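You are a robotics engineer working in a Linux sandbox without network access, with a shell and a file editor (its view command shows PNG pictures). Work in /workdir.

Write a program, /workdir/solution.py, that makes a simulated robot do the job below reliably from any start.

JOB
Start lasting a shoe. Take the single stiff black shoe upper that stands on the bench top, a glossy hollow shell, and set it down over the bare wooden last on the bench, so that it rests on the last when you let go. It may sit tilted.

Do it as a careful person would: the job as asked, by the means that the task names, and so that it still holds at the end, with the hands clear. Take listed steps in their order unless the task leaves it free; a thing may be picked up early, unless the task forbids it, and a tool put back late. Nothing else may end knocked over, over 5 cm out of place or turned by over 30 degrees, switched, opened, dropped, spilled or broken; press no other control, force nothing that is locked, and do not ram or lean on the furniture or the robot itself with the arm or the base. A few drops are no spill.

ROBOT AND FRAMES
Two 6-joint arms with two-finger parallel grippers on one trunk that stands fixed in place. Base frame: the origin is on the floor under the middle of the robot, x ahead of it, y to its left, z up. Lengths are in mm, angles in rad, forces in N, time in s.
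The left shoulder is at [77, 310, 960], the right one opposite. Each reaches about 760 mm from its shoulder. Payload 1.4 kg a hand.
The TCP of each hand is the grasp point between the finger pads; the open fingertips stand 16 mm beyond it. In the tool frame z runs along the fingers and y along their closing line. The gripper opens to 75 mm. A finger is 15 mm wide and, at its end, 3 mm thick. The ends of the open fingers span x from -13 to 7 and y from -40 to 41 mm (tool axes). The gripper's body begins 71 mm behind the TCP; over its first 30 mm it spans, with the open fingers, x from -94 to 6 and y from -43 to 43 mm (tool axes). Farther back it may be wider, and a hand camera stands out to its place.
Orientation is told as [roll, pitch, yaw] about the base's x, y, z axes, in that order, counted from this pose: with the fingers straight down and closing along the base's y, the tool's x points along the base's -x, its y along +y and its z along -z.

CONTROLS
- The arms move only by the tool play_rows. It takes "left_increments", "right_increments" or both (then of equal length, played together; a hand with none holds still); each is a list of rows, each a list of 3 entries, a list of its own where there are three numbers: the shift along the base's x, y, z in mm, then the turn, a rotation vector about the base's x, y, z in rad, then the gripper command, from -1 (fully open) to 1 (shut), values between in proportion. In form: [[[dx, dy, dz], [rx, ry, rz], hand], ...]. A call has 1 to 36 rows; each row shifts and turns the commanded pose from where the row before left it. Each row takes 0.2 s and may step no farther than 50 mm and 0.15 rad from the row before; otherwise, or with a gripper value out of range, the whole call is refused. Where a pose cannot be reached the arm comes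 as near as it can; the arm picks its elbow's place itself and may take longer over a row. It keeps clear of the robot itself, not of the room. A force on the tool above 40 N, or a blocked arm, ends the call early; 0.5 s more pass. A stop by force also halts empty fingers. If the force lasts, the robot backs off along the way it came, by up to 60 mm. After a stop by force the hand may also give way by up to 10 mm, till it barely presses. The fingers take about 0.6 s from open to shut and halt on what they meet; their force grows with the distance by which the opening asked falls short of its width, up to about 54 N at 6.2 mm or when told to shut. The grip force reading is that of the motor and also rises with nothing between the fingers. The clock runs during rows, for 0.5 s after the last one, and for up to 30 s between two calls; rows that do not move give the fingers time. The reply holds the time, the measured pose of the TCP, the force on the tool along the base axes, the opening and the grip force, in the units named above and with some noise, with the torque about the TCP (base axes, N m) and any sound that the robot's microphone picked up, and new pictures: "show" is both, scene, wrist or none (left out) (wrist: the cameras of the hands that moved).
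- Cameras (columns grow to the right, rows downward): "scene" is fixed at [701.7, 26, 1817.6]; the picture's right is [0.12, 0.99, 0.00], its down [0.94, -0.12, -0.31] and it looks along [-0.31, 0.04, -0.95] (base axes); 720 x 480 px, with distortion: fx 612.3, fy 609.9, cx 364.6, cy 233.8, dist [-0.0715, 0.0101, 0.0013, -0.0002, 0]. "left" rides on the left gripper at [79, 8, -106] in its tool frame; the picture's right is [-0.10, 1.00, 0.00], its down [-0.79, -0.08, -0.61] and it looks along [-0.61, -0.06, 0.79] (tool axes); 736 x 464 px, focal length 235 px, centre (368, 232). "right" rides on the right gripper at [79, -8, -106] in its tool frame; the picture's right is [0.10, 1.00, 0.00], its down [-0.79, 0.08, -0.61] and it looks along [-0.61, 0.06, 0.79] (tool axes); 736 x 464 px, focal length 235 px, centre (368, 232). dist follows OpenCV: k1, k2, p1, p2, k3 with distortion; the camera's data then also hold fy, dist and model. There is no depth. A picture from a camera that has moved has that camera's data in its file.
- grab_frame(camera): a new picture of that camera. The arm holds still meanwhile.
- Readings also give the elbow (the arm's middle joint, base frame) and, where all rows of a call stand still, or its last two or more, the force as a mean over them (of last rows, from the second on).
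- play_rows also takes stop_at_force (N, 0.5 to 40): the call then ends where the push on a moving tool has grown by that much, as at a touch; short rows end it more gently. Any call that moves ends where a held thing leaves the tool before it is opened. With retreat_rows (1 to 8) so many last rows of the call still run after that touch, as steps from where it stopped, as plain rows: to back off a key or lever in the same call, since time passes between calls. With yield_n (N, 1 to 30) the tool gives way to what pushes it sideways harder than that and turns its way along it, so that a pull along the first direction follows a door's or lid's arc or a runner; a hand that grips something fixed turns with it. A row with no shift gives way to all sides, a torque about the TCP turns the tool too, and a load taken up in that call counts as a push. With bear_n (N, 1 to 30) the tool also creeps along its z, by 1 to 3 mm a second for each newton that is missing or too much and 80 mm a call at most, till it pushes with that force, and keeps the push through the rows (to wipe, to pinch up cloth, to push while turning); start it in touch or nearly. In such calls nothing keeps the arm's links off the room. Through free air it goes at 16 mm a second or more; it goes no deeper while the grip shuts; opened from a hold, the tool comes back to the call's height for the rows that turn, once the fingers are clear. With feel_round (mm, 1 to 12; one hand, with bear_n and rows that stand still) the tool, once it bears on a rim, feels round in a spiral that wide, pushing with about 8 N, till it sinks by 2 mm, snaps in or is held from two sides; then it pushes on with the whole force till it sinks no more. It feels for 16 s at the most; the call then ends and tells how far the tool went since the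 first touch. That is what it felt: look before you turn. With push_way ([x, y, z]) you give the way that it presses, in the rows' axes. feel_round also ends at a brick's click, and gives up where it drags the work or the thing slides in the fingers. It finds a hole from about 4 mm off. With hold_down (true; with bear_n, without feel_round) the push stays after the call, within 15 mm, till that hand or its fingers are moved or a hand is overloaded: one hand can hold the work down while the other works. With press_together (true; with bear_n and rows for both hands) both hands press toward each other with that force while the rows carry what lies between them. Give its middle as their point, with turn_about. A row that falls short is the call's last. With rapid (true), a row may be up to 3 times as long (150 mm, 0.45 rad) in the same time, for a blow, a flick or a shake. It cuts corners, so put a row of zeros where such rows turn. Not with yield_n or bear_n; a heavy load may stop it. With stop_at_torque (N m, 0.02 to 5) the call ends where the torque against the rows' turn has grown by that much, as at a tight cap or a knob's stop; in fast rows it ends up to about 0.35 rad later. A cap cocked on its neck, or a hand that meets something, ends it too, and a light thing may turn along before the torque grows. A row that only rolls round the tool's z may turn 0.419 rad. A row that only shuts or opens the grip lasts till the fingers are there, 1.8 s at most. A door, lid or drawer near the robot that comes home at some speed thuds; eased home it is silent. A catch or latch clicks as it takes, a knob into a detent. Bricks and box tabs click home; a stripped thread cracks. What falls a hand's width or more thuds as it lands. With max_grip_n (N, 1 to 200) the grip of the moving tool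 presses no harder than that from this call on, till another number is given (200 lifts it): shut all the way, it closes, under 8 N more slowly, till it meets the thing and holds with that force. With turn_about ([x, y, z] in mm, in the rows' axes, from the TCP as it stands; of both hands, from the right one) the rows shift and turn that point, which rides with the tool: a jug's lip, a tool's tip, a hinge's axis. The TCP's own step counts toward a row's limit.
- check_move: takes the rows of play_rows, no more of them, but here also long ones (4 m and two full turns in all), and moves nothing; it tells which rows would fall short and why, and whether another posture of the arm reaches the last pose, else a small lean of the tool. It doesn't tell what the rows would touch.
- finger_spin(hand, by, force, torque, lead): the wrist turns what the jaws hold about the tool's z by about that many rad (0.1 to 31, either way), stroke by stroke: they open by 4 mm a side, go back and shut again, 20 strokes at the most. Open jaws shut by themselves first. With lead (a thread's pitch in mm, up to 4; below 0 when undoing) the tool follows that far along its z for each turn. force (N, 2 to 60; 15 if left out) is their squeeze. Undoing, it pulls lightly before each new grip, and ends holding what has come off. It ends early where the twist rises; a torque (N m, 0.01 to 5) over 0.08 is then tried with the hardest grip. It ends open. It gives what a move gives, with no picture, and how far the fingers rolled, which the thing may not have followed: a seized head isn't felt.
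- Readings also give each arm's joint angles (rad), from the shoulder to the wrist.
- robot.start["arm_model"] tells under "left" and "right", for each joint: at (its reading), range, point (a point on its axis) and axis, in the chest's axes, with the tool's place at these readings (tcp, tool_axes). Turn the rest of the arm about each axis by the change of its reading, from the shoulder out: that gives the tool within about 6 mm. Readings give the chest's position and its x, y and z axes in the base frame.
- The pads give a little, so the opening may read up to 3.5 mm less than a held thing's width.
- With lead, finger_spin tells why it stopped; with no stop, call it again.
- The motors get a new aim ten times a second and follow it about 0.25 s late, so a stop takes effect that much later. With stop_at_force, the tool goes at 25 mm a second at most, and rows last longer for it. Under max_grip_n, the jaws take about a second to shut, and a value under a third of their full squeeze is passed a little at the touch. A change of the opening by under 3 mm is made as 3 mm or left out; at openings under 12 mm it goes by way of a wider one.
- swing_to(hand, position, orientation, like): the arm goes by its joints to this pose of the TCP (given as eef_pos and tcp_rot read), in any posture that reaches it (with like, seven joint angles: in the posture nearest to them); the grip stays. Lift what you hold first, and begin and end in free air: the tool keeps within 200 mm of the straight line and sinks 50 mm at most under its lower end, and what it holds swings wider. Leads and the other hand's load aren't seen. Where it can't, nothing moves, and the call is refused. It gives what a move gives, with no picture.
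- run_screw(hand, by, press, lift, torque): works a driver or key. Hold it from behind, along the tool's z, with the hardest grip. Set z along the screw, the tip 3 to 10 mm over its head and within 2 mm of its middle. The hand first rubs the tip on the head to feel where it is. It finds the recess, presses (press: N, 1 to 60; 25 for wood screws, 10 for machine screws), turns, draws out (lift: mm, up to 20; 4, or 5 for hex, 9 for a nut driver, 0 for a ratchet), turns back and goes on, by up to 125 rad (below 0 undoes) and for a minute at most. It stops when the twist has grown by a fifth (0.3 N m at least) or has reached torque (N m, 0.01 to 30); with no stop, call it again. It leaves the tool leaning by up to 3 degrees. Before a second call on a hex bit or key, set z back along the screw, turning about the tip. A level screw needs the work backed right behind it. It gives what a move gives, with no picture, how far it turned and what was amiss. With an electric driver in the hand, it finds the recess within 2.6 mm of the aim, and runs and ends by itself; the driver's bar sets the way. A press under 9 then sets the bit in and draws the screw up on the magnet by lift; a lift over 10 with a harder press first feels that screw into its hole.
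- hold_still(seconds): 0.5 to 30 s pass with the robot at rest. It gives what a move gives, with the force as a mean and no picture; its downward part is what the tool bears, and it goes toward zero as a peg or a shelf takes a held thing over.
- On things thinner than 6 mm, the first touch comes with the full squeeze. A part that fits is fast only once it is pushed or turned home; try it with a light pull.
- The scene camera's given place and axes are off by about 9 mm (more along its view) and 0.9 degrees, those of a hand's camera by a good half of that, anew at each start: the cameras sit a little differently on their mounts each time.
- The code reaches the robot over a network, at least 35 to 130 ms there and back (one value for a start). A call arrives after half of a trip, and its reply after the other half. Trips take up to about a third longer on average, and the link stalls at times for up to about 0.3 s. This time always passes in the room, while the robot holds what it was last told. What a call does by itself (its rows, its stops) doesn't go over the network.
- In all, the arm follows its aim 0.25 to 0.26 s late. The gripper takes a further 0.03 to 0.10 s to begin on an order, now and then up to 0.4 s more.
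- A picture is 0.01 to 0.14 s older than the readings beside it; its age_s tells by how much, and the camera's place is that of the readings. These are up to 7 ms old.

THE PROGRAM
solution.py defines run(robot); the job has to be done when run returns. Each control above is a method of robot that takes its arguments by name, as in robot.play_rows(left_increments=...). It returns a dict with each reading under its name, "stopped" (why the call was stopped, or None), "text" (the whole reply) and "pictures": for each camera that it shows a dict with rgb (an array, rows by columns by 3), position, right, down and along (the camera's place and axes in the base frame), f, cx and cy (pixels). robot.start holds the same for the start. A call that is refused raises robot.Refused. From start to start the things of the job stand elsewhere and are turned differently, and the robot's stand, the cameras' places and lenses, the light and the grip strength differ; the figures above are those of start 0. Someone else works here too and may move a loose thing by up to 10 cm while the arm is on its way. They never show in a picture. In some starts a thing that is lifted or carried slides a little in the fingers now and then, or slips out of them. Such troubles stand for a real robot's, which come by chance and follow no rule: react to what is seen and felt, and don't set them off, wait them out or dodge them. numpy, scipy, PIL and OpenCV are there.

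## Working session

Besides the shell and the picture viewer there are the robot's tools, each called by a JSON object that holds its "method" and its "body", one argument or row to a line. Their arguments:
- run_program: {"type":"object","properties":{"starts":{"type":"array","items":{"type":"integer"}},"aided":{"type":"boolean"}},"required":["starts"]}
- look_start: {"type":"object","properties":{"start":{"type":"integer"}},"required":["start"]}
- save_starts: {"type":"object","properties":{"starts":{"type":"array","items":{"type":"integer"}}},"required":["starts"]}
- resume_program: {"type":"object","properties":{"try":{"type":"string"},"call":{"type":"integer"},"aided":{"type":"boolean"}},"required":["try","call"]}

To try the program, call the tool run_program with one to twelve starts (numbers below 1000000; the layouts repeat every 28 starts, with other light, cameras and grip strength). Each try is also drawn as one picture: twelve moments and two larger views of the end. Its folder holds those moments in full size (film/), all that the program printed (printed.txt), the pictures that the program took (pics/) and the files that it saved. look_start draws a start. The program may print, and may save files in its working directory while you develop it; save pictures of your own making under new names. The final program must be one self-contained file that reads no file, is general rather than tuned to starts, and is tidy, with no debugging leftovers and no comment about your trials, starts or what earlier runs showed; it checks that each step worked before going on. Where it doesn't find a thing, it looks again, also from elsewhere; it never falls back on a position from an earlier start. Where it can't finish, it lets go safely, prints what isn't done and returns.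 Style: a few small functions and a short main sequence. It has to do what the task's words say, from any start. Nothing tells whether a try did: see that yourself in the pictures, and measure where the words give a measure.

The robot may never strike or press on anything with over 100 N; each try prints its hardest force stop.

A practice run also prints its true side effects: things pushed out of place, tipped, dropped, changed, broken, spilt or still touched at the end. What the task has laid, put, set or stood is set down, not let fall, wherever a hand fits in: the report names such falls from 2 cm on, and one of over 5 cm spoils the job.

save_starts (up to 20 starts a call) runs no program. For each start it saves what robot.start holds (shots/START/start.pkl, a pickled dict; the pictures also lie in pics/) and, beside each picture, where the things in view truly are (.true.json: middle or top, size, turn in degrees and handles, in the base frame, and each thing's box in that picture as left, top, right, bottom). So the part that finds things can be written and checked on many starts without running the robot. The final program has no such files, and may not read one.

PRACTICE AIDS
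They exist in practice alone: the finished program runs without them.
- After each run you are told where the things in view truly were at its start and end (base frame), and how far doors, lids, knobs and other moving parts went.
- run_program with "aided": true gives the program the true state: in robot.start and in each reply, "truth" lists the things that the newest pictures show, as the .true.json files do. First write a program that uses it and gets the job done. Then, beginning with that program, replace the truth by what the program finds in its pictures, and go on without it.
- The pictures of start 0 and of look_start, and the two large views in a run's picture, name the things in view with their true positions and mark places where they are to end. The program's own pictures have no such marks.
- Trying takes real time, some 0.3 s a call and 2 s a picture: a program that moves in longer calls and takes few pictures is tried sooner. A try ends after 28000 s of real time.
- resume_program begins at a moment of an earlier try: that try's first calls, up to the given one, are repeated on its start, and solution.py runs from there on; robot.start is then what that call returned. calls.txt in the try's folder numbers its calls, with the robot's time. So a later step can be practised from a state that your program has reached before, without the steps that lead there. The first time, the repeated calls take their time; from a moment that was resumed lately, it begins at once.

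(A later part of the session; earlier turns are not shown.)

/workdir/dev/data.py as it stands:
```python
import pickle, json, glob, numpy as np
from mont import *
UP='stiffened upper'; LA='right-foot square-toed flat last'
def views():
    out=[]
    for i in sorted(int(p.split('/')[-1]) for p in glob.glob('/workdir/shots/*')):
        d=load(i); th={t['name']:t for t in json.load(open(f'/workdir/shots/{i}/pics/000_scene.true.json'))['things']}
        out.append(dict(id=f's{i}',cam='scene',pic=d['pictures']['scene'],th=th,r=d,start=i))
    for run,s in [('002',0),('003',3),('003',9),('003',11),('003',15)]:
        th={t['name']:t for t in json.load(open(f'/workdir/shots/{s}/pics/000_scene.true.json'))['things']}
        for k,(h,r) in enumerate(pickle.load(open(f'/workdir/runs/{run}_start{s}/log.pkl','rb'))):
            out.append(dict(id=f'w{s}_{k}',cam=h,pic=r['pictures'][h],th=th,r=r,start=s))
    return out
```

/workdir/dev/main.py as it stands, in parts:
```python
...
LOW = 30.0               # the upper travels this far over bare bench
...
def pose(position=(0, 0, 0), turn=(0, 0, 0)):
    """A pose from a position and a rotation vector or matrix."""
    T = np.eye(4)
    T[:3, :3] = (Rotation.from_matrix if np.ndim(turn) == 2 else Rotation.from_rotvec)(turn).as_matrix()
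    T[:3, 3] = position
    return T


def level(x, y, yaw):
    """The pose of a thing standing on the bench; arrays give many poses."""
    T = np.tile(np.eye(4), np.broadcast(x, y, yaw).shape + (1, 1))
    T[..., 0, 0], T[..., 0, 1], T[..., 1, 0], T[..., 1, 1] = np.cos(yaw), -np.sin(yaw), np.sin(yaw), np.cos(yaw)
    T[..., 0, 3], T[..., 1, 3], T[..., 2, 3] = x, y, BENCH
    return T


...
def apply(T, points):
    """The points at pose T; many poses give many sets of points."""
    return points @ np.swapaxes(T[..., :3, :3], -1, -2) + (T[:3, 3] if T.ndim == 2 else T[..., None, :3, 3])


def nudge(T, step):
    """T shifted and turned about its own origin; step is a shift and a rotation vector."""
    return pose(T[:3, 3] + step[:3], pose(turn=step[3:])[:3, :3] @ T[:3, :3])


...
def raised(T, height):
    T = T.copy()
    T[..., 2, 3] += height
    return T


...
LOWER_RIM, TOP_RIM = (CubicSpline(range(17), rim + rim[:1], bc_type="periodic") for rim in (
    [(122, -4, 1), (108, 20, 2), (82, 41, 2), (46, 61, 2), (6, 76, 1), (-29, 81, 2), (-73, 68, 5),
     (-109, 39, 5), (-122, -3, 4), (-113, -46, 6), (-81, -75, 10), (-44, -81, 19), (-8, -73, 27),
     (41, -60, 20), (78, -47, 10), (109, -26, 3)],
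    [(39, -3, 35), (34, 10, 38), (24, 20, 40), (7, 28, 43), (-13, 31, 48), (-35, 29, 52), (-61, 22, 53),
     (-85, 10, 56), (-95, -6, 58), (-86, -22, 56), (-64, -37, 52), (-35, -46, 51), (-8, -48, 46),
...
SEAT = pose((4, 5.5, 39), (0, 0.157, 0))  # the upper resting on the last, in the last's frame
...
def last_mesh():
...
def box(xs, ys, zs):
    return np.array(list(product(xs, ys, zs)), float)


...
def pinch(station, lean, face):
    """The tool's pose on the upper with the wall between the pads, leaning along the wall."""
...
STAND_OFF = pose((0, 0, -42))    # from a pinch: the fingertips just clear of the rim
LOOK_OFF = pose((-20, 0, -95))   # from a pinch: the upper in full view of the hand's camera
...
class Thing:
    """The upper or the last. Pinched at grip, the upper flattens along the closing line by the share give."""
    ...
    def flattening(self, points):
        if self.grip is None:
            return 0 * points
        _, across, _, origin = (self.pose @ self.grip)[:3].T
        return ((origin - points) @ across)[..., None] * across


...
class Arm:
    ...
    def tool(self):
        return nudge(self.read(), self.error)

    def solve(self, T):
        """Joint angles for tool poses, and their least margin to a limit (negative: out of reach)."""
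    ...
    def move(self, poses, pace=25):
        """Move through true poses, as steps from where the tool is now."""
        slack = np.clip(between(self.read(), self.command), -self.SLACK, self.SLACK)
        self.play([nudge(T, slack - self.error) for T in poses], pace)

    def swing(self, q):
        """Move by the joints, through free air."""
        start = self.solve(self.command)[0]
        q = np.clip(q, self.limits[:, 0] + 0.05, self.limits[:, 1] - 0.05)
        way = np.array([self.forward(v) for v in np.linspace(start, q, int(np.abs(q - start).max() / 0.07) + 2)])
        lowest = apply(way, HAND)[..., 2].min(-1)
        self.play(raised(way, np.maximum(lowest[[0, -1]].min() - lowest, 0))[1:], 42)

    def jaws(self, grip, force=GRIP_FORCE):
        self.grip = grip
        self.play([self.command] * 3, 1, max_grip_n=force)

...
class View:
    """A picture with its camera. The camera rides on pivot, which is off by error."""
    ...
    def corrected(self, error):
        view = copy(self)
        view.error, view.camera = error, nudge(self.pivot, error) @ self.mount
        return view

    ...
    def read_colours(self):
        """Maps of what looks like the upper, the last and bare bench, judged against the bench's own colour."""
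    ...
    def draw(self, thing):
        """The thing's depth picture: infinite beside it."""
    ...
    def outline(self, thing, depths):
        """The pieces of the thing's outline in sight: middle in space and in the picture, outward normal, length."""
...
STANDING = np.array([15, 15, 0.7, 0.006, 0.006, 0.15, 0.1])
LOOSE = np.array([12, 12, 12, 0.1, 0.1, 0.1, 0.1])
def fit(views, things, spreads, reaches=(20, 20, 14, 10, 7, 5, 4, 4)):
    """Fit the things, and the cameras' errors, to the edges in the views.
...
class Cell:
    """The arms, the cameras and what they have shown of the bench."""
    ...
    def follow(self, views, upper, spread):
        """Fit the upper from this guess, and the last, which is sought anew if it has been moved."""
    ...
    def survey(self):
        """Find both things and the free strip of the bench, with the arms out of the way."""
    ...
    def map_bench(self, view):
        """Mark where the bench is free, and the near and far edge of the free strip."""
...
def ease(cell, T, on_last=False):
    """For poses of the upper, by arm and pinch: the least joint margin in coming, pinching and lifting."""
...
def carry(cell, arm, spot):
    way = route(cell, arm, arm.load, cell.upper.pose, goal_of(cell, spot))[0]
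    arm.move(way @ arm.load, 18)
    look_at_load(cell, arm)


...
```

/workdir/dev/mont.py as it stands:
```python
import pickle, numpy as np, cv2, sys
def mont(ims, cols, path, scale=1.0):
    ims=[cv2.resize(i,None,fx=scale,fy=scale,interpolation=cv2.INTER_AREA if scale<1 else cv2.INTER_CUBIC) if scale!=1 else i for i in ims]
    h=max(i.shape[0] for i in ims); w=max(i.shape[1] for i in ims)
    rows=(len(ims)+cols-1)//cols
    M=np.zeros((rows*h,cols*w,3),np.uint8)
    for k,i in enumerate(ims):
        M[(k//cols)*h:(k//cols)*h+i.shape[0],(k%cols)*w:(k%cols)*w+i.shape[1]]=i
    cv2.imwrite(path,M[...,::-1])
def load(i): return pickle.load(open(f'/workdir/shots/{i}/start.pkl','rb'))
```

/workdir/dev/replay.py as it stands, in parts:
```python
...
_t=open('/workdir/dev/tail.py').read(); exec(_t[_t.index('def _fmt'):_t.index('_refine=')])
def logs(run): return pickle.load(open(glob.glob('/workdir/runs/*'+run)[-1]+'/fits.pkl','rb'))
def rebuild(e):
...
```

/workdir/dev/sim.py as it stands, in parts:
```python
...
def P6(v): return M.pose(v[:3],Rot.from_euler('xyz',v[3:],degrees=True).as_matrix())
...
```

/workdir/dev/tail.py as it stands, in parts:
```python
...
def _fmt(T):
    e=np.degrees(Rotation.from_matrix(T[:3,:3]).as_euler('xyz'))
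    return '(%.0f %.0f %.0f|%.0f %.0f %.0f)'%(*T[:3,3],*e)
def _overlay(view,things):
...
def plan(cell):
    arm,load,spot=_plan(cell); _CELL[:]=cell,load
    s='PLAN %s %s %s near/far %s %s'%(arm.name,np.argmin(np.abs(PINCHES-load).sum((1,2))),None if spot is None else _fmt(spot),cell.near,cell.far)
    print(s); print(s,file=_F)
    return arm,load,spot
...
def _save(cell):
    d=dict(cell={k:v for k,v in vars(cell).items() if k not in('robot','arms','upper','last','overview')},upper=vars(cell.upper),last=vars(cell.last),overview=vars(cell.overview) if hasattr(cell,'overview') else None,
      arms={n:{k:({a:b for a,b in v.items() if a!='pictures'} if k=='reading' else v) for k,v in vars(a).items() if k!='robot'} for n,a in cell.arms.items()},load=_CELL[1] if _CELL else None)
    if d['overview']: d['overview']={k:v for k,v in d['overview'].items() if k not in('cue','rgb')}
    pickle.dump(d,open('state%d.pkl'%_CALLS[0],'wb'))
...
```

View /workdir/dev/a.png

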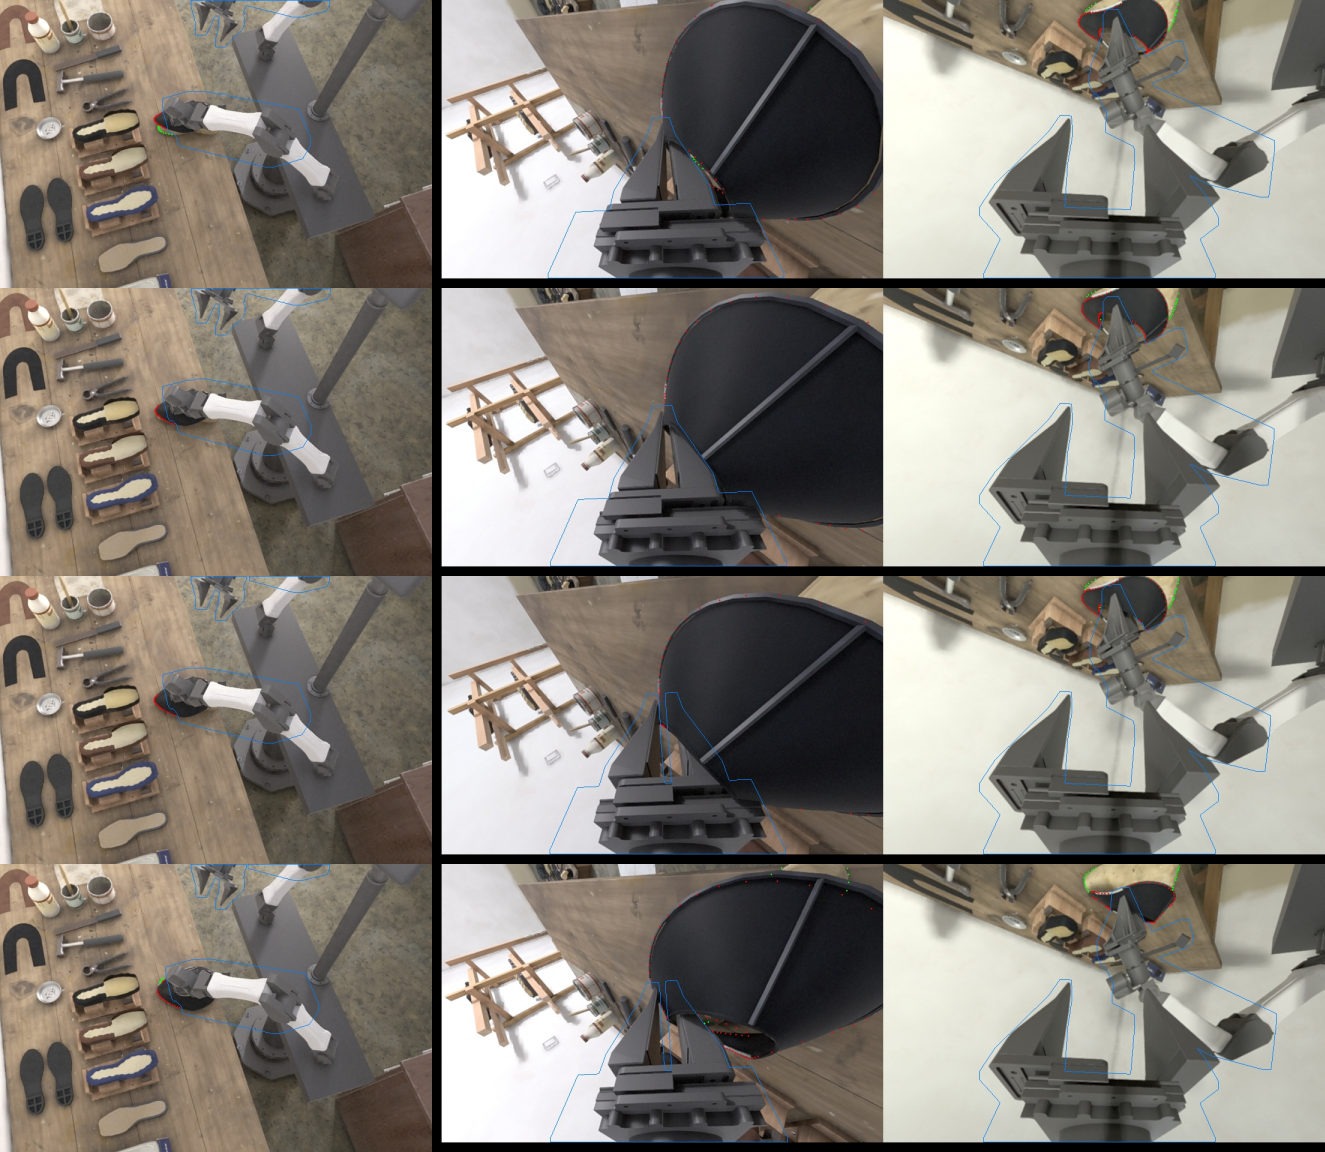

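```bash
cd /workdir/dev; cat ../runs/011_start17/log.txt 2>/dev/null | cut -c1-220 | tail -32 || true; cat ../runs/011_start17/printed.txt | cut -c1-220 | tail -32; ls ../runs/013_start17/pics | head -20; cat ../shots/17/pics/*scene.true.json | head -60
```

```text
   . 17.8 move<pick<run l 7 [422.0, 127.6, 848.7] F [-2.9, 2.0, 3.2] w 25.5 0.1  []
   . 20.6 pick<run<run l 5 [426.1, 125.3, 850.9] F [-1.6, 0.7, 1.9] w 3.0 6.8  []
#4 snap<pick U(460 163 800 | -2 -0 -13) L(440 -107 800 | 0 0 -23) rel(-84 257 -1 | -2 -0 10) dU 11 dL 6 {'upper': 'l261/320 r486/526 s195/264', 'last': 'l283/416 r445/503 s484/601'}
      truth U c[466.0, 168.0, 829.0] yaw -11.0 tilt 4 z[792.0, 865.0] L c[447.0, -105.0, 839.0] yaw -22.0 tilt 0 z[800.0, 878.0] relc [-85. 260.  29.] dyaw 11
   . 22.3 move<pick<run l 4 [421.2, 127.2, 869.1] F [0.2, -0.5, -4.2] w 2.9 5.1  []
#5 snap<pick U(454 164 819 | -2 1 -13) L(439 -107 800 | 0 0 -23) rel(-91 256 18 | -3 1 10) dU 12 dL 6 {'upper': 'l217/343 r476/500 s189/274', 'last': 'l370/450 r444/477 s516/601'}
      truth U c[459.0, 167.0, 847.0] yaw -10.0 tilt 5 z[806.0, 888.0] L c[447.0, -105.0, 839.0] yaw -22.0 tilt 0 z[800.0, 878.0] relc [-91. 257.  47.] dyaw 12
   . 24.2 pick<run<run l 5 [421.7, 127.1, 869.4] F [0.4, -0.2, -3.2] w 1.5 12.2  []
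#6 snap<pick U(453 164 823 | 2 2 -11) L(438 -107 800 | 0 0 -23) rel(-92 256 23 | 1 2 12) dU 15 dL 4 {'upper': 'l93/268 r522/568 s115/273', 'last': 'l344/438 r424/465 s479/601'}
      truth U c[460.0, 163.0, 854.0] yaw -10.0 tilt 4 z[816.0, 892.0] L c[447.0, -105.0, 839.0] yaw -22.0 tilt 0 z[800.0, 878.0] relc [-88. 253.  54.] dyaw 12
   . 26.1 pick<run<run l 5 [421.7, 127.2, 869.7] F [0.0, -0.4, -3.2] w 1.7 17.4  []
#7 snap<pick U(453 164 823 | 2 2 -12) L(437 -107 800 | 0 0 -23) rel(-90 257 23 | 2 2 11) dU 15 dL 5 {'upper': 'l87/268 r472/544 s128/273', 'last': 'l290/440 r433/464 s500/601'}
      truth U c[460.0, 163.0, 854.0] yaw -10.0 tilt 4 z[816.0, 892.0] L c[447.0, -105.0, 839.0] yaw -22.0 tilt 0 z[800.0, 878.0] relc [-88. 253.  54.] dyaw 12
   . 28.4 pick<run<run l 5 [421.8, 127.2, 869.8] F [0.8, -0.3, -2.1] w 1.5 36.0  []
#8 snap<pick U(453 164 824 | 2 2 -12) L(437 -107 800 | 0 0 -23) rel(-90 256 23 | 2 2 10) dU 14 dL 4 {'upper': 'l105/283 r474/558 s135/272', 'last': 'l298/440 r474/477 s501/601'}
      truth U c[460.0, 164.0, 854.0] yaw -10.0 tilt 3 z[818.0, 890.0] L c[447.0, -105.0, 839.0] yaw -22.0 tilt 0 z[800.0, 878.0] relc [-89. 254.  54.] dyaw 12
   . 30.3 pick<run<run l 5 [422.0, 127.3, 869.8] F [0.2, -0.6, -1.6] w 1.1 59.6  []
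#9 snap<pick U(453 165 824 | 2 2 -12) L(437 -107 800 | 0 0 -23) rel(-91 257 24 | 2 2 11) dU 15 dL 4 {'upper': 'l115/278 r487/558 s118/262', 'last': 'l336/440 r451/465 s502/601'}
      truth U c[460.0, 165.0, 854.0] yaw -10.0 tilt 3 z[819.0, 889.0] L c[447.0, -105.0, 839.0] yaw -22.0 tilt 0 z[800.0, 878.0] relc [-89. 255.  54.] dyaw 12
   . 32.3 pick<run<run l 5 [422.1, 127.4, 869.8] F [0.1, -0.7, -2.8] w 1.7 13.5  []
#10 snap<pick U(453 165 823 | 2 1 -11) L(437 -108 800 | 0 0 -23) rel(-91 257 23 | 2 1 12) dU 15 dL 5 {'upper': 'l101/282 r478/545 s118/273', 'last': 'l295/440 r436/465 s466/601'}
      truth U c[460.0, 164.0, 855.0] yaw -9.0 tilt 4 z[818.0, 891.0] L c[447.0, -105.0, 839.0] yaw -22.0 tilt 0 z[800.0, 878.0] relc [-89. 254.  55.] dyaw 13
Traceback (most recent call last):
  File "solution.py", line 679, in run
    try: _run(_Spy(robot))
         ~~~~^^^^^^^^^^^^^
  File "solution.py", line 611, in run
    pick(cell, arm, load)
    ~~~~^^^^^^^^^^^^^^^^^
  File "solution.py", line 704, in pick
    raise Setback('end')
<run_path>.Setback: end
000_left.json
000_left.png
000_right.json
000_right.png
000_scene.json
000_scene.png
004_scene.json
004_scene.png
005_left.json
005_left.png
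006_right.json
006_right.png
011_scene.json
011_scene.png
012_left.json
012_left.png
013_right.json
013_right.png
015_scene.json
015_scene.png
{"time_s": 0.0, "things": [{"name": "stiffened upper", "centre": [465.0, 171.0, 829.0], "size": [245.0, 162.0, 58.0], "yaw": -16.0, "tilt": 0, "foot_top_z": [800.0, 858.0], "box": [282, 283, 395, 360]}, {"name": "right-foot square-toed flat last", "centre": [447.0, -105.0, 839.0], "size": [234.0, 81.0, 78.0], "yaw": -22.0, "tilt": 0, "foot_top_z": [800.0, 878.0], "box": [262, 191, 364, 225]}, {"name": "lasting margin", "centre": [671.0, -148.0, 900.0], "corners": [[740.0, -188.0, 898.0], [740.0, -119.0, 898.0], [622.0, -119.0, 894.0], [622.0, -172.0, 914.0]], "top_z": 917.0, "own_corners": [[740.0, -120.0, 887.0], [622.0, -119.0, 914.0], [622.0, -172.0, 914.0], [740.0, -188.0, 887.0]], "lies_open": 0.44, "box": [174, 181, 234, 225]}, {"name": "lasting margin", "centre": [671.0, -2.0, 901.0], "corners": [[740.0, -31.0, 898.0], [740.0, 38.0, 898.0], [622.0, 22.0, 915.0], [622.0, -31.0, 895.0]], "top_z": 917.0, "own_corners": [[740.0, 37.0, 887.0], [622.0, 22.0, 915.0], [622.0, -31.0, 916.0], [740.0, -31.0, 887.0]], "lies_open": 0.49, "box": [186, 240, 248, 290]}, {"name": "bench stove knob", "centre": [650.0, 558.0, 858.0], "handles": [[641.0, 558.0, 861.0]], "moves": "turns", "axis": [-0.96, 0.0, 0.29], "pivot": [659.0, 558.0, 855.0], "now": 0.0, "shut_open": [0.0, 150.0]}]}
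```

```bash
cd /workdir/dev; cat > off.py <<'EOF'
import pickle,glob,cv2,numpy as np, main as M
from main import *
def fmt(T): return '(%.0f %.0f %.0f|%.0f %.0f %.0f)'%(*T[:3,3],*Rotation.from_matrix(T[:3,:3]).as_euler('xyz',degrees=True))
def load(run): return {e['n']:e for e in pickle.load(open(glob.glob('/workdir/runs/*'+run+'/fits.pkl')[-1],'rb'))}
def views(e):
    out=[]
    for d in e['views']:
        v=View.__new__(View); v.name=d['name']; v.spread=np.repeat((5, 0.009) if v.name == "scene" else (6, 0.025), 3)
        v.focal,v.centre,v.pivot,v.mount,v.error=d['focal'],d['centre'],d['pivot'],d['mount'],d['error']
        v.rgb=cv2.imdecode(d['png'],1); v.blind=np.unpackbits(d['blind'])[:np.prod(d['shape'])].reshape(d['shape']); v.camera=nudge(v.pivot,v.error)@v.mount
        v.read_colours(); out.append(v)
    return out
def things(e,k='after'): return [Thing(**t) for t in e[k]]
def true_rel(e):
    L,U=e['truth']['L'],e['truth']['U']; T=level(*L['centre'][:2],np.radians(L['yaw']))
    return apply(np.linalg.inv(T),np.array(U['centre'],float)).round(),(U['yaw']-L['yaw']+180)%360-180,U['tilt']
def overlay(view,things,dot=1):
    im=(255*(view.rgb/255.)**0.6).astype(np.uint8)
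    depths={t.name:view.draw(t) for t in things}
    for t in things:
        for p in view.outline(t,depths)[1]: cv2.circle(im,tuple(int(v) for v in np.round(p)),dot,(255,0,0) if t.name=='upper' else (0,255,0),-1)
    out=np.zeros((480,736,3),np.uint8); h,w=min(480,im.shape[0]),min(736,im.shape[1]); out[:h,:w]=im[:h,:w]
    return out
EOF
cat > t.py <<'EOF'
from off import *
for run,ns in (('013_start17',(4,6,9)),('012_start17',(4,6,9))):
  E=load(run)
  for n in ns:
    e=E[n]; V=[v.corrected(x) for v,x in zip(views(e),e['errs'])]; U,L=things(e); print(run,n,'TRUE',true_rel(e))
    for g in (0,0.1,0.2,0.3,0.4,0.5):
        sp=LOOSE.copy(); sp[6]=1e-4
        T=[replace(U,give=g),L]; VV=V
        for _ in range(2):
            T,errs,sup=fit(VV,T,[sp,STANDING]); 
        u,l=T; rel=np.linalg.inv(l.pose)@u.pose; c=apply(u.pose,np.array([0,0,29.])); cf=c+g*u.flattening(c)
        print('  g',g,fmt(rel),'rigid',apply(np.linalg.inv(l.pose),c).round(),'flat',apply(np.linalg.inv(l.pose),cf).round(),'tilt %.0f'%np.degrees(np.arccos(u.pose[2,2])),' '.join('%d/%d'%tuple(s) for s in sup[0]))
EOF
python3 t.py
```

```text
013_start17 4 TRUE (array([-93., 262.,  46.]), 11.0, 5)
  g 0 (-92 257 20|-3 3 8) rigid [-91. 258.  49.] flat [-91. 258.  49.] tilt 4 168/258 140/345 402/453
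  g 0.1 (-93 258 19|1 4 8) rigid [-91. 257.  48.] flat [-90. 255.  51.] tilt 4 174/251 230/317 400/546
  g 0.2 (-94 258 16|-1 3 8) rigid [-93. 258.  45.] flat [-91. 254.  52.] tilt 3 198/247 281/322 437/562
  g 0.3 (-94 258 13|-6 2 8) rigid [-93. 261.  42.] flat [-90. 255.  52.] tilt 6 215/254 228/308 445/535
  g 0.4 (-95 256 9|-11 1 9) rigid [-96. 261.  38.] flat [-92. 254.  52.] tilt 10 241/241 219/310 465/531
  g 0.5 (-96 255 5|-14 0 9) rigid [-97. 262.  33.] flat [-92. 255.  52.] tilt 14 239/239 228/332 447/536
013_start17 6 TRUE (array([ 17.,  -2., 111.]), 3.0, 14)
  g 0 (18 -1 92|7 12 5) rigid [ 24.  -3. 120.] flat [ 24.  -3. 120.] tilt 14 44/156 157/344 529/577
  g 0.1 (16 2 90|7 11 4) rigid [ 21.  -1. 118.] flat [ 23.  -5. 121.] tilt 13 52/170 250/305 562/562
  g 0.2 (13 2 88|4 11 3) rigid [ 19.   0. 116.] flat [ 21.  -6. 122.] tilt 12 51/138 275/280 550/552
  g 0.3 (10 2 86|2 12 2) rigid [ 16.   1. 114.] flat [ 20.  -8. 123.] tilt 12 53/107 266/280 545/545
  g 0.4 (7 2 83|-2 12 1) rigid [ 13.   3. 111.] flat [ 18.  -9. 124.] tilt 12 104/104 237/260 515/535
  g 0.5 (3 -4 80|-5 13 6) rigid [  9.  -1. 108.] flat [ 17. -14. 124.] tilt 14 101/101 158/258 467/506
013_start17 9 TRUE (array([18.,  3., 64.]), 0.0, 15)
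  g 0 (16 -1 43|4 12 8) rigid [23. -2. 72.] flat [23. -2. 72.] tilt 13 80/102 130/310 445/461
  g 0.1 (14 8 40|6 13 5) rigid [21.  5. 68.] flat [22.  2. 71.] tilt 15 86/86 249/341 366/438
  g 0.2 (12 -11 46|4 12 11) rigid [ 18. -12.  75.] flat [ 22. -18.  80.] tilt 13 110/110 275/293 451/488
  g 0.3 (8 -10 44|1 13 11) rigid [15. -9. 72.] flat [ 20. -18.  81.] tilt 13 106/106 264/272 473/488
  g 0.4 (6 -10 40|-2 13 12) rigid [12. -8. 68.] flat [ 20. -18.  81.] tilt 14 103/103 229/244 482/509
  g 0.5 (0 2 37|-5 14 3) rigid [ 7.  5. 65.] flat [14. -9. 81.] tilt 15 100/100 191/268 409/466
012_start17 4 TRUE (array([-89., 251.,  62.]), 12.0, 3)
  g 0 (-94 259 23|1 3 14) rigid [-92. 259.  52.] flat [-92. 259.  52.] tilt 3 112/273 190/329 463/531
  g 0.1 (-93 258 20|6 3 9) rigid [-91. 255.  48.] flat [-90. 253.  51.] tilt 7 156/254 190/379 343/564
  g 0.2 (-94 259 20|5 1 9) rigid [-93. 256.  49.] flat [-91. 251.  55.] tilt 6 177/247 290/338 360/581
  g 0.3 (-94 259 16|1 0 9) rigid [-94. 259.  45.] flat [-91. 252.  55.] tilt 1 204/233 260/296 446/567
  g 0.4 (-93 260 14|-4 -1 9) rigid [-94. 262.  43.] flat [-90. 254.  56.] tilt 4 211/250 254/312 425/536
  g 0.5 (-93 259 10|-9 -3 10) rigid [-95. 263.  38.] flat [-91. 255.  56.] tilt 9 210/229 233/287 495/551
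012_start17 6 TRUE (array([ 14.,  -6., 121.]), 1.0, 11)
  g 0 (11 4 89|5 9 4) rigid [ 16.   2. 117.] flat [ 16.   2. 117.] tilt 10 49/120 130/359 583/605
  g 0.1 (9 7 89|7 8 2) rigid [ 14.   4. 117.] flat [ 15.   1. 120.] tilt 11 43/125 234/350 610/623
  g 0.2 (7 7 88|5 8 1) rigid [ 12.   4. 117.] flat [ 14.  -1. 123.] tilt 10 51/112 291/337 599/612
  g 0.3 (5 7 86|2 8 -0) rigid [  9.   6. 115.] flat [ 12.  -2. 124.] tilt 9 66/109 299/321 595/621
  g 0.4 (4 8 81|-2 9 -1) rigid [  9.   9. 110.] flat [ 13.  -1. 123.] tilt 9 70/107 222/280 534/599
  g 0.5 (0 3 78|-6 9 1) rigid [  4.   6. 106.] flat [ 10.  -5. 123.] tilt 10 105/105 218/278 498/583
012_start17 9 TRUE (array([12., -7., 74.]), -1.0, 11)
  g 0 (10 6 41|5 11 3) rigid [15.  4. 69.] flat [15.  4. 69.] tilt 12 50/124 179/305 445/546
  g 0.1 (5 0 43|6 9 4) rigid [10. -2. 72.] flat [11. -5. 75.] tilt 11 74/127 270/395 420/486
  g 0.2 (-1 2 42|3 9 -0) rigid [ 3.  1. 70.] flat [ 5. -5. 76.] tilt 10 47/95 292/356 493/551
  g 0.3 (3 2 38|0 9 1) rigid [ 7.  2. 66.] flat [11. -6. 76.] tilt 9 46/101 294/323 500/527
  g 0.4 (-3 3 36|-3 9 -2) rigid [ 1.  5. 65.] flat [ 5. -5. 77.] tilt 10 90/90 259/310 473/528
  g 0.5 (-6 5 32|-7 9 -4) rigid [-2.  8. 60.] flat [ 3. -3. 77.] tilt 11 88/88 223/277 440/542
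```

```bash
cd /workdir/dev; cat grip.py; cat > clear.py <<'EOF'
from sim import *
from main import *
from scipy.spatial import cKDTree, ConvexHull
s,t=np.arange(256)/16,np.linspace(0,1,30)[:,None,None]
UP=((1-t)*LOWER_RIM(s)+t*TOP_RIM(s)).reshape(-1,3)
neck = box((-22, 6), (0, 7), (-10,))
PARTS=[ConvexHull(p) for p in (np.r_[neck, box((-7, 7), (0, 3), (16,))], np.r_[neck, box((-88, 0), (0, 26), (-57, -71))])]
LP=last_mesh(); LP=np.stack([map_coordinates(np.concatenate([LP,LP[:,:1]],1)[...,k],np.meshgrid(np.linspace(0,30,100),np.linspace(0,20,80)),order=1).ravel() for k in range(3)],-1)
def dist(P): return min((P@h.equations[:,:3].T+h.equations[:,3]).max(1).min() for h in PARTS)
seat=P6(np.array([10,5,42,2,13,0.]))
def clear(T,face,d,back=(0,10,20,30)):
    U=apply(np.linalg.inv(T),UP)*(1,1,1); L=apply(np.linalg.inv(seat@T),LP)
    # which side is the inside?
    ins=np.sign(apply(np.linalg.inv(T),np.array([-20,0,10.]))[1])
    f=lambda P:min(dist(P*(1,ins,1)-(0,d,-b)) for b in back)
    return f(U)-2,f(L)
if __name__=='__main__':
  for face in (1,-1):
    for st in np.arange(3.5,13,0.5):
        row=''
        for lean in range(-4,5):
            T=pinch(st,np.radians(10*lean),face)
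            c=[(min(clear(T,face,d)),d) for d in (6,9,12,15,18,21)]; b=max(c)
            row+=' %4.1f@%-2d'%b
        print(face,'%4.1f'%st,row,flush=True)
EOF
time python3 clear.py
```

```text
from vis0 import *
from data import *
from itertools import product
def box(x,y,z): return np.array(list(product(x,y,z)),float)
def parts(w):
    out=[]
    for s in (1,-1):
        f=np.r_[box((-7,7),(0,3),(16,)),box((-20,6),(0,6),(-10,))]
        out.append(f*[1,s,1]+[0,s*w/2,0])
        f=np.r_[box((-20,6),(0,6),(-10,)),box((-70,-3),(0,26),(-55,-71))]
        out.append(f*[1,s,1]+[0,s*w/2,0])
    return out
L=pickle.load(open('../runs/007_start0/log.pkl','rb'))
ims=[]
for k in (0,1,3,4,5,6):
    r=L[k]; v=View(r['pictures']['left']); T=read_pose(r,'right')
    c=v.project(apply(T,np.array([-25,0,-40.])))[0]
    im=cv2.getRectSubPix((255*(v.rgb/255.)**0.6).astype(np.uint8),(170,170),tuple(c)); im=cv2.resize(im,None,fx=3.2,fy=3.2,interpolation=cv2.INTER_CUBIC)
    for P in parts(r['right_grip_width']):
        u,z=v.project(apply(T,P)); u=(u-c+85)*3.2
        cv2.polylines(im,[cv2.convexHull(u.astype(np.int32))],True,(0,255,0))
    print(z.mean(),(T[:3,:3].T@(v.T[:3,3]-T[:3,3])).round())
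    ims.append(im)
mont(ims,3,'a.png')
1  3.5   8.3@15  8.2@15  6.0@12  2.0@6  -2.3@6  -8.8@6  -10.5@6  -14.3@6  -14.5@6 
1  4.0   7.4@15  8.7@15  7.3@12  4.4@9  -0.8@6  -8.0@6  -11.3@6  -14.5@12 -14.5@9 
1  4.5   5.2@12  7.6@15  9.0@15  7.3@12  1.9@9  -5.1@6  -10.7@6  -12.8@6  -14.4@15
1  5.0   3.7@9   5.5@12  7.6@12  8.5@15  6.8@15  0.1@9  -6.4@6  -10.1@6  -11.5@6 
1  5.5   0.8@6   3.3@9   5.6@9   7.4@12  8.0@15  3.5@12 -3.1@6  -9.6@6  -10.9@6 
1  6.0  -1.7@6   3.0@6   5.7@9   6.9@12  7.9@15  3.2@12 -4.1@6  -10.7@6  -12.3@6 
1  6.5  -2.7@6   1.8@6   4.4@9   6.6@12  7.8@18  2.3@18 -6.8@9  -11.2@6  -12.8@6 
1  7.0  -3.9@6  -0.1@6   3.6@12  6.9@18  5.2@21 -1.7@21 -7.8@6  -9.0@6  -9.8@6 
1  7.5  -4.3@18 -1.0@21  2.9@21  5.2@21  0.6@21 -4.7@6  -6.3@6  -6.4@6  -6.6@6 
1  8.0  -1.1@21  2.0@21  4.5@21  2.2@21 -3.1@18 -4.3@6  -5.5@6  -6.1@6  -6.2@6 
1  8.5   3.4@21  6.0@21  3.5@18 -1.0@12 -4.0@6  -5.3@6  -6.1@6  -6.4@6  -6.5@6 
1  9.0   7.0@21  6.1@18  3.6@12  0.8@6  -3.7@6  -6.5@6  -7.0@6  -7.6@6  -7.6@6 
1  9.5   8.5@21  7.3@15  4.1@12  1.9@6  -2.9@6  -7.7@6  -8.5@6  -8.9@6  -9.4@6 
1 10.0   9.0@18  6.9@12  4.9@9   1.1@6  -4.6@6  -9.5@6  -10.5@6  -11.5@6  -11.9@6 
1 10.5   9.4@18  7.1@15  5.0@9   1.7@6  -4.9@6  -11.1@6  -12.5@6  -13.6@6  -14.2@6 
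1 11.0   7.2@18  8.0@15  6.7@12  4.7@9  -0.3@6  -7.7@6  -13.0@6  -14.2@6  -14.2@21
1 11.5   3.1@9   5.3@12  7.3@12  6.1@12  2.3@9  -3.3@6  -10.6@6  -14.2@6  -14.4@15
1 12.0  -1.4@6   2.4@6   5.0@9   5.5@9   2.5@9  -3.7@6  -10.3@6  -13.5@6  -14.4@6 
1 12.5  -3.8@6   0.8@6   2.8@9   5.2@9   2.0@9  -4.7@6  -11.2@6  -13.5@6  -14.4@18
-1  3.5  -13.0@6  -11.2@6  -6.5@6   0.4@9   5.6@12  7.3@12  5.0@9   2.7@9  -0.1@6 
-1  4.0  -11.5@6  -9.7@6  -4.3@6   0.8@9   6.2@15  8.3@15  7.2@12  4.6@9   1.7@9 
-1  4.5  -12.7@6  -10.6@6  -5.5@6   0.2@9   5.2@12  8.6@15  9.4@15  7.1@15  5.4@12
-1  5.0  -14.4@12 -13.3@6  -11.2@6  -4.3@6   1.6@6   6.0@12  9.9@15 11.2@18  9.5@18
-1  5.5  -13.6@6  -12.7@6  -11.8@6  -8.8@6  -2.4@6   3.2@6   6.9@12  9.7@15 10.6@18
-1  6.0  -11.6@6  -11.3@9  -10.4@6  -9.3@6  -4.3@6   1.5@6   5.7@9   7.8@12 10.4@18
-1  6.5  -9.6@12 -9.3@6  -8.7@6  -7.7@6  -4.5@6   0.2@6   4.1@9   6.4@15  9.5@18
-1  7.0  -7.6@6  -7.4@6  -7.2@6  -6.7@6  -5.1@6  -0.5@6   2.6@12  5.7@18  5.6@21
-1  7.5  -6.3@6  -6.2@6  -5.9@6  -5.2@6  -4.0@9  -0.8@15  3.9@21  4.8@21  2.1@21
-1  8.0  -5.7@6  -5.6@6  -5.0@6  -4.2@9  -1.4@21  2.3@21  4.4@21  1.3@21 -2.1@21
-1  8.5  -6.6@6  -6.2@6  -5.5@6  -3.4@15  2.7@21  6.0@21  3.1@21 -1.2@18 -4.4@15
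-1  9.0  -9.6@6  -8.8@6  -7.8@6  -3.4@21  4.6@21  7.2@18  4.6@12  1.1@9  -2.6@6 
-1  9.5  -12.7@6  -11.7@6  -10.0@6  -2.6@12  6.7@21  6.5@15  4.4@9   2.0@6  -1.0@6 
-1 10.0  -12.1@6  -10.7@6  -6.8@6   1.6@15  6.7@15  5.7@12  4.1@9   2.2@6  -2.5@6 
-1 10.5  -10.7@6  -9.4@6  -3.9@6   3.7@15  7.0@15  5.6@12  4.1@9   2.0@6  -2.6@6 
-1 11.0  -11.0@6  -9.8@6  -6.5@6   0.2@9   5.8@15  5.8@12  5.1@12  4.3@9   2.4@6 
-1 11.5  -12.7@6  -11.3@6  -9.9@6  -4.9@6   0.9@6   5.1@12  6.1@12  5.2@9   4.6@9 
-1 12.0  -14.5@15 -11.6@6  -10.2@6  -7.6@6  -2.0@6   2.4@6   5.6@9   5.6@12  4.7@9 
-1 12.5  -14.5@15 -10.9@6  -9.4@6  -7.5@6  -2.7@6   1.6@6   4.2@9   5.4@12  6.2@12
real	0m19.862s
user	0m19.824s
sys	0m0.152s
```

```bash
cd /workdir/dev; cat > exp.py <<'EOF'
def spread(face,lean):
    R=pose(turn=(0,lean,0))[:3,:3]@np.diag([face,-face,-1.])
    return pose((-19,-8.6,48),R)@pose((4.5,0,0))
PINCHES=np.array([spread(f,np.radians(l)) for f in (1,-1) for l in (0,10)])
def _look_free(cell,guess=None):
    try: cell.follow(cell.views(), cell.upper if guess is None else Thing('upper',guess), LOOSE)
    except Setback as e: print('  !',e,file=_F)
def _jaws(arm,mm,force=200):
    arm.jaws(1-mm/37.5,force)
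def look_at_load(cell,arm):
    _look_free(cell,arm.tool()@np.linalg.inv(arm.load)); arm.load=np.linalg.inv(cell.upper.pose)@arm.tool(); _save(cell)
def _run(robot):
    cell=Cell(robot); cell.survey()
    arm,load,spot=plan(cell)
    _jaws(arm,45)
    arm.swing(arm.solve(raised(cell.upper.pose @ load @ LOOK_OFF, 50))[0])
    for back in (LOOK_OFF, STAND_OFF):
        arm.move([cell.upper.pose @ load @ back]); cell.follow(cell.views(), cell.upper, STANDING)
    arm.move([cell.upper.pose @ load @ STAND_OFF, cell.upper.pose @ load], 8)
    arm.load=load; look_at_load(cell,arm)
    for mm in (55,59,63,67,71,75):
        _jaws(arm,mm)
    look_at_load(cell,arm)
    arm.move([raised(arm.tool(), LOW + 5)], 8); look_at_load(cell,arm)
    carry(cell,arm,spot)
    goal=lambda: cell.last.pose@pose((9,5,41),(0,np.radians(12),0))
    for above in (45,18,6,0):
        arm.move([raised(goal(),above)@arm.load],6); look_at_load(cell,arm)
    _jaws(arm,50); _look_free(cell)
    arm.move([arm.tool()@STAND_OFF],8); _look_free(cell)
    arm.move([raised(arm.tool(),60)]); arm.load=None
    cell.survey()
    robot.hold_still(seconds=20); cell.survey()
EOF
cat main.py tail.py exp.py > ../solution.py
```

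```text
(no output)
```

{"method": "run_program", "body": {
  "starts": [17],
  "aided": true
}}

```text
start 17: the program ran to its end; ended at 7 s after 5 calls; force stops 0; side effects: none; picture: runs/014_start17/film.png
truly, at the start (base frame, mm): stiffened upper middle [465.0, 171.0, 829.0], turned -16.0 degrees; right-foot square-toed flat last middle [447.0, -105.0, 839.0], turned -22.0 degrees; lasting margin middle [671.0, -148.0, 900.0], its own corners [[740.0, -120.0, 887.0], [622.0, -119.0, 914.0], [622.0, -172.0, 914.0], [740.0, -188.0, 887.0]], 44% lying open; lasting margin middle [671.0, -2.0, 901.0], its own corners [[740.0, 37.0, 887.0], [622.0, 22.0, 915.0], [622.0, -31.0, 916.0], [740.0, -31.0, 887.0]], 49% lying open; bench stove knob middle [650.0, 558.0, 858.0], turned to 0.0 degrees (shut 0.0, open 150.0)
truly, at the end (base frame, mm): stiffened upper middle [465.0, 171.0, 829.0], turned -16.0 degrees; right-foot square-toed flat last middle [447.0, -105.0, 839.0], turned -22.0 degrees
truly, parts that move: bench stove knob turns from 0 (shut) to 150 (open) degrees: 0 at the start, 0 to 0 on the way, 0 at the end
 (most recent call last):
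  File "solution.py", line 722, in run
    try: _run(_Spy(robot))
         ~~~~^^^^^^^^^^^^^
  File "solution.py", line 738, in _run
    arm,load,spot=plan(cell)
                  ~~~~^^^^^^
  File "solution.py", line 683, in plan
    arm,load,spot=_plan(cell); _CELL[:]=cell,load
                  ~~~~~^^^^^^
  File "solution.py", line 577, in plan
    raise Setback("no way to move the upper is within reach")
<run_path>.Setback: no way to move the upper is within reach
```

```bash
cd /workdir/dev; cat ../runs/014_start17/log.txt | cut -c1-210 | sed -n 3,70p
```

```text
Traceback (most recent call last):
  File "solution.py", line 722, in run
    try: _run(_Spy(robot))
         ~~~~^^^^^^^^^^^^^
  File "solution.py", line 738, in _run
    arm,load,spot=plan(cell)
                  ~~~~^^^^^^
  File "solution.py", line 683, in plan
    arm,load,spot=_plan(cell); _CELL[:]=cell,load
                  ~~~~~^^^^^^
  File "solution.py", line 577, in plan
    raise Setback("no way to move the upper is within reach")
<run_path>.Setback: no way to move the upper is within reach
```

```bash
cd /workdir/dev; cat data.py; cat >> off.py <<'EOF'
import json
class Fake:
    def __init__(s,n): s.start=pickle.load(open(f'/workdir/shots/{n}/start.pkl','rb'))
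def layout(n):
    cell=Cell(Fake(n)); T=json.load(open(glob.glob(f'/workdir/shots/{n}/pics/*scene.true.json')[0]))['things']
    g=lambda k:[level(*t['centre'][:2],np.radians(t['yaw'])) for t in T if k in t['name']][0]
    cell.upper,cell.last=Thing('upper',g('stiffened')),Thing('last',g('flat last'))
    v=View('scene',cell.robot.start['pictures']['scene'],np.eye(4),np.zeros(6),cell.arms.values())
    cell.map_bench(v); return cell
EOF
cat > t.py <<'EOF'
from off import *
def spread(face,lean,side=0):
    R=pose(turn=(side,0,0))[:3,:3]@pose(turn=(0,lean,0))[:3,:3]@np.diag([face,-face,-1.])
    return pose((-19,-8.6,48),R)@pose((4.5,0,0))
leans=(-30,-20,-10,0,10,20,30,40)
M.PINCHES=np.array([spread(f,np.radians(l)) for f in (1,-1) for l in leans])
for n in range(20):
  try:
    c=layout(n)
  except Exception as e: print(n,e); continue
  print(n,fmt(c.upper.pose),fmt(c.last.pose))
  if n in(17,0,1):
    np.set_printoptions(precision=2,suppress=True,linewidth=200)
    print(ease(c,c.upper.pose).reshape(4,-1)); print(ease(c,c.last.pose@SEAT,True).reshape(4,-1))
  try:
    a,l,s=plan(c); k=np.argmin(np.abs(M.PINCHES-l).sum((1,2))); print('    ',a.name,k//8,leans[k%8],None if s is None else fmt(s))
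  except Setback as e: print('    ',e)
print(c.arms['left'].limits)
EOF
python3 t.py
```

```text
import pickle, json, glob, numpy as np
from mont import *
UP='stiffened upper'; LA='right-foot square-toed flat last'
def views():
    out=[]
    for i in sorted(int(p.split('/')[-1]) for p in glob.glob('/workdir/shots/*')):
        d=load(i); th={t['name']:t for t in json.load(open(f'/workdir/shots/{i}/pics/000_scene.true.json'))['things']}
        out.append(dict(id=f's{i}',cam='scene',pic=d['pictures']['scene'],th=th,r=d,start=i))
    for run,s in [('002',0),('003',3),('003',9),('003',11),('003',15)]:
        th={t['name']:t for t in json.load(open(f'/workdir/shots/{s}/pics/000_scene.true.json'))['things']}
        for k,(h,r) in enumerate(pickle.load(open(f'/workdir/runs/{run}_start{s}/log.pkl','rb'))):
            out.append(dict(id=f'w{s}_{k}',cam=h,pic=r['pictures'][h],th=th,r=r,start=s))
    return out
0 (503 181 800|0 0 149) (458 -217 800|0 0 107)
[[-1.   -0.8  -0.52 -0.21  0.1   0.36  0.62  0.89]
 [-1.   -0.83 -0.8  -0.77 -0.76 -0.75 -0.75 -0.77]
 [-1.   -1.32 -1.21 -1.14 -1.08 -1.02 -0.97 -0.92]
 [-1.   -1.16 -1.09 -1.03 -0.97 -0.92 -0.88 -0.85]]
[[-2.04 -1.76 -1.46 -1.14 -0.89 -0.63 -0.36 -0.1 ]
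 [-1.45 -1.18 -0.93 -0.69 -0.69 -0.7  -0.72 -0.77]
 [-0.05  0.04  0.1   0.13  0.14  0.11  0.05 -0.06]
 [ 0.01  0.09  0.13  0.15  0.16  0.13  0.08 -0.02]]
     left 0 10 (485 80 800|0 0 -105)
1 (547 130 800|0 0 58) (563 -179 800|0 0 -112)
[[-0.14 -0.14 -0.16 -0.18 -0.22 -0.26 -0.31 -0.41]
 [-0.13 -0.14 -0.17 -0.21 -0.28 -0.37 -0.47 -0.58]
 [-0.75 -0.74 -0.74 -0.75 -0.89 -1.17 -1.49 -1.79]
 [-0.33 -0.6  -0.86 -1.17 -1.49 -1.79 -2.05 -2.28]]
[[-1.03 -1.12 -1.21 -1.31 -1.41 -1.54 -1.69 -1.84]
 [-1.21 -1.3  -1.39 -1.52 -1.65 -1.78 -1.91 -2.03]
 [-0.85 -0.66 -0.47 -0.28 -0.13  0.03  0.19  0.35]
 [-0.47 -0.37 -0.28 -0.12 -0.01  0.    0.   -0.03]]
     no way to move the upper is within reach
2 (502 130 800|0 0 -7) (455 -223 800|0 0 108)
     no way to move the upper is within reach
3 (530 177 800|0 0 114) (546 -48 800|0 0 -178)
     left 0 30 (540 160 800|0 0 135)
4 (491 91 800|0 0 12) (493 -157 800|0 0 35)
     left 1 -30 (485 80 800|0 0 30)
5 (458 269 800|0 0 -176) (460 -139 800|0 0 73)
     left 0 10 (450 120 800|0 0 -120)
6 (522 44 800|0 0 106) (482 -233 800|0 0 -79)
     left 0 40 (485 200 800|0 0 -105)
7 (557 26 800|0 0 97) (528 -277 800|0 0 138)
     no way to move the upper is within reach
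8 (514 211 800|0 0 126) (508 -149 800|0 0 -131)
     left 0 30 (490 80 800|0 0 -135)
9 (552 44 800|0 0 -107) (546 -302 800|0 0 42)
     no way to move the upper is within reach
10 (499 238 800|0 0 -120) (471 -174 800|0 0 129)
     left 0 30 (500 80 800|0 0 -135)
11 (500 160 800|0 0 13) (526 -158 800|0 0 -142)
     left 1 -30 (490 80 800|0 0 -105)
12 (553 145 800|0 0 77) (518 -128 800|0 0 103)
     no way to move the upper is within reach
13 (499 121 800|0 0 -131) (501 -200 800|0 0 -4)
     left 0 20 (500 160 800|0 0 -105)
14 (548 146 800|0 0 -5) (578 -142 800|0 0 129)
     no way to move the upper is within reach
15 (452 156 800|0 0 121) (443 -204 800|0 0 -97)
     left 0 30 (455 80 800|0 0 -135)
16 (560 295 800|0 0 96) (482 -158 800|0 0 -150)
     no way to move the upper is within reach
17 (465 171 800|0 0 -16) (447 -105 800|0 0 -22)
[[-1.02 -1.02 -1.02 -1.02 -1.03 -1.04 -1.04 -1.05]
 [ 1.    0.73  0.47  0.11 -0.26 -0.48 -0.61 -0.83]
 [-0.31 -0.4  -0.5  -0.6  -0.71 -0.82 -0.97 -1.14]
 [-0.48 -0.59 -0.69 -0.8  -0.95 -1.1  -1.25 -1.4 ]]
[[-0.59 -0.59 -0.61 -0.65 -0.73 -1.03 -1.3  -1.53]
 [-0.21 -0.45 -0.73 -1.03 -1.29 -1.53 -1.73 -1.91]
 [-0.05 -0.09 -0.14 -0.22 -0.47 -0.64 -0.75 -0.88]
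 [ 0.39  0.2  -0.22 -0.38 -0.47 -0.57 -0.67 -0.78]]
     left 1 0 (445 120 800|0 0 -135)
18 (456 55 800|0 0 124) (469 -208 800|0 0 24)
     left 0 40 (440 40 800|0 0 75)
19 (514 255 800|0 0 -170) (470 -165 800|0 0 -101)
     left 0 10 (490 120 800|0 0 -135)
[[-2.58  3.02]
 [-1.54  2.06]
 [ 0.03  3.05]
 [-1.54  1.54]
 [ 0.03  3.11]
 [-2.06  2.06]]
```

```bash
cd /workdir/dev; cat > t.py <<'EOF'
from off import *
from clear import UP,PARTS,LP
def dist(P):
    d=np.min([(P@h.equations[:,:3].T+h.equations[:,3]).max(1) for h in PARTS],0); k=d.argmin(); return d[k],k
for run,ns in (('013_start17',((9,2.5),(10,5.1),(11,10.3),(12,16.1),(13,16.1))),('012_start17',((9,1.3),(11,25)))):
  E=load(run)
  for n,w in ns:
    e=E[n]; U,L=things(e); tool=nudge(e['views'][1]['pivot'],e['errs'][1]); P=apply(np.linalg.inv(tool)@U.pose,UP); Q=apply(np.linalg.inv(tool)@L.pose,LP)
    print(run,n,'hold',fmt(np.linalg.inv(PINCHES[68])@np.linalg.inv(U.pose)@tool))
    for s in (1,-1):
        d,k=dist(P*(1,s,1)-(0,w/2,0)); d2,_=dist(Q*(1,s,1)-(0,w/2,0)); print('    finger',s,'%.1f'%d,'upper pt',UP[k].round(),'tool',P[k].round(),'last %.1f'%d2)
EOF
python3 t.py; python3 - <<'EOF'
import cv2,numpy as np,glob
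R='/workdir/runs/013_start17/pics/'
print(sorted(glob.glob(R+'*right.png'))[-8:])
fs=sorted(glob.glob(R+'*right.png')); ls=sorted(glob.glob(R+'*left.png'))
g=lambda im:(255*(im/255.)**0.5).astype(np.uint8)
top=[cv2.resize(g(cv2.imread(f))[0:130,310:490],None,fx=3,fy=3,interpolation=cv2.INTER_CUBIC) for f in fs[-4:-1]]
bot=[cv2.resize(g(cv2.imread(f))[150:410,280:640],None,fx=1.5,fy=1.5,interpolation=cv2.INTER_CUBIC) for f in ls[-4:-1]]
cv2.imwrite('/workdir/dev/a.png',np.vstack([np.hstack(top),np.hstack(bot)]))
EOF
```

```text
013_start17 9 hold (6 -2 -2|-3 3 7)
    finger 1 -2.5 upper pt [ -8. -49.  45.] tool [-13.   4.   1.] last 30.6
    finger -1 2.0 upper pt [-15. -70.  31.] tool [ 7.  1. 18.] last 44.2
013_start17 10 hold (6 0 -13|8 3 4)
    finger 1 0.3 upper pt [-12. -55.  41.] tool [-7.  2. 16.] last 26.4
    finger -1 2.4 upper pt [-30. -47.  50.] tool [ 2. -0. -4.] last 44.1
013_start17 11 hold (9 1 -8|7 2 5)
    finger 1 3.3 upper pt [ -8. -61.  36.] tool [-8.  2. 19.] last 22.8
    finger -1 4.2 upper pt [-30. -47.  50.] tool [-1. -1. -9.] last 45.7
013_start17 12 hold (11 4 -6|4 2 8)
    finger 1 4.2 upper pt [-64.  21.  53.] tool [ -6.  38. -75.] last 19.5
    finger -1 5.2 upper pt [-30. -47.  50.] tool [ -3.  -3. -11.] last 47.3
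013_start17 13 hold (19 5 -8|-14 5 18)
    finger 1 1.7 upper pt [-50. -42.  52.] tool [  5.   6. -23.] last 16.9
    finger -1 0.0 upper pt [-27. -70.  31.] tool [ 3. -8. 16.] last 35.5
012_start17 9 hold (-2 -1 -9|0 7 1)
    finger 1 -0.8 upper pt [-19. -53.  44.] tool [5. 1. 6.] last 23.4
    finger -1 1.9 upper pt [-16. -48.  48.] tool [0. 1. 2.] last 35.8
012_start17 11 hold (-19 -8 -16|7 8 -11)
    finger 1 0.9 upper pt [ -8. -49.  45.] tool [ 8. 12. 16.] last 7.3
    finger -1 22.9 upper pt [  8. -45.  43.] tool [-7. 10. 22.] last 42.7
['/workdir/runs/013_start17/pics/037_right.png', '/workdir/runs/013_start17/pics/041_right.png', '/workdir/runs/013_start17/pics/045_right.png', '/workdir/runs/013_start17/pics/049_right.png', '/workdir/runs/013_start17/pics/053_right.png', '/workdir/runs/013_start17/pics/057_right.png', '/workdir/runs/013_start17/pics/061_right.png', '/workdir/runs/013_start17/pics/068_right.png']
```

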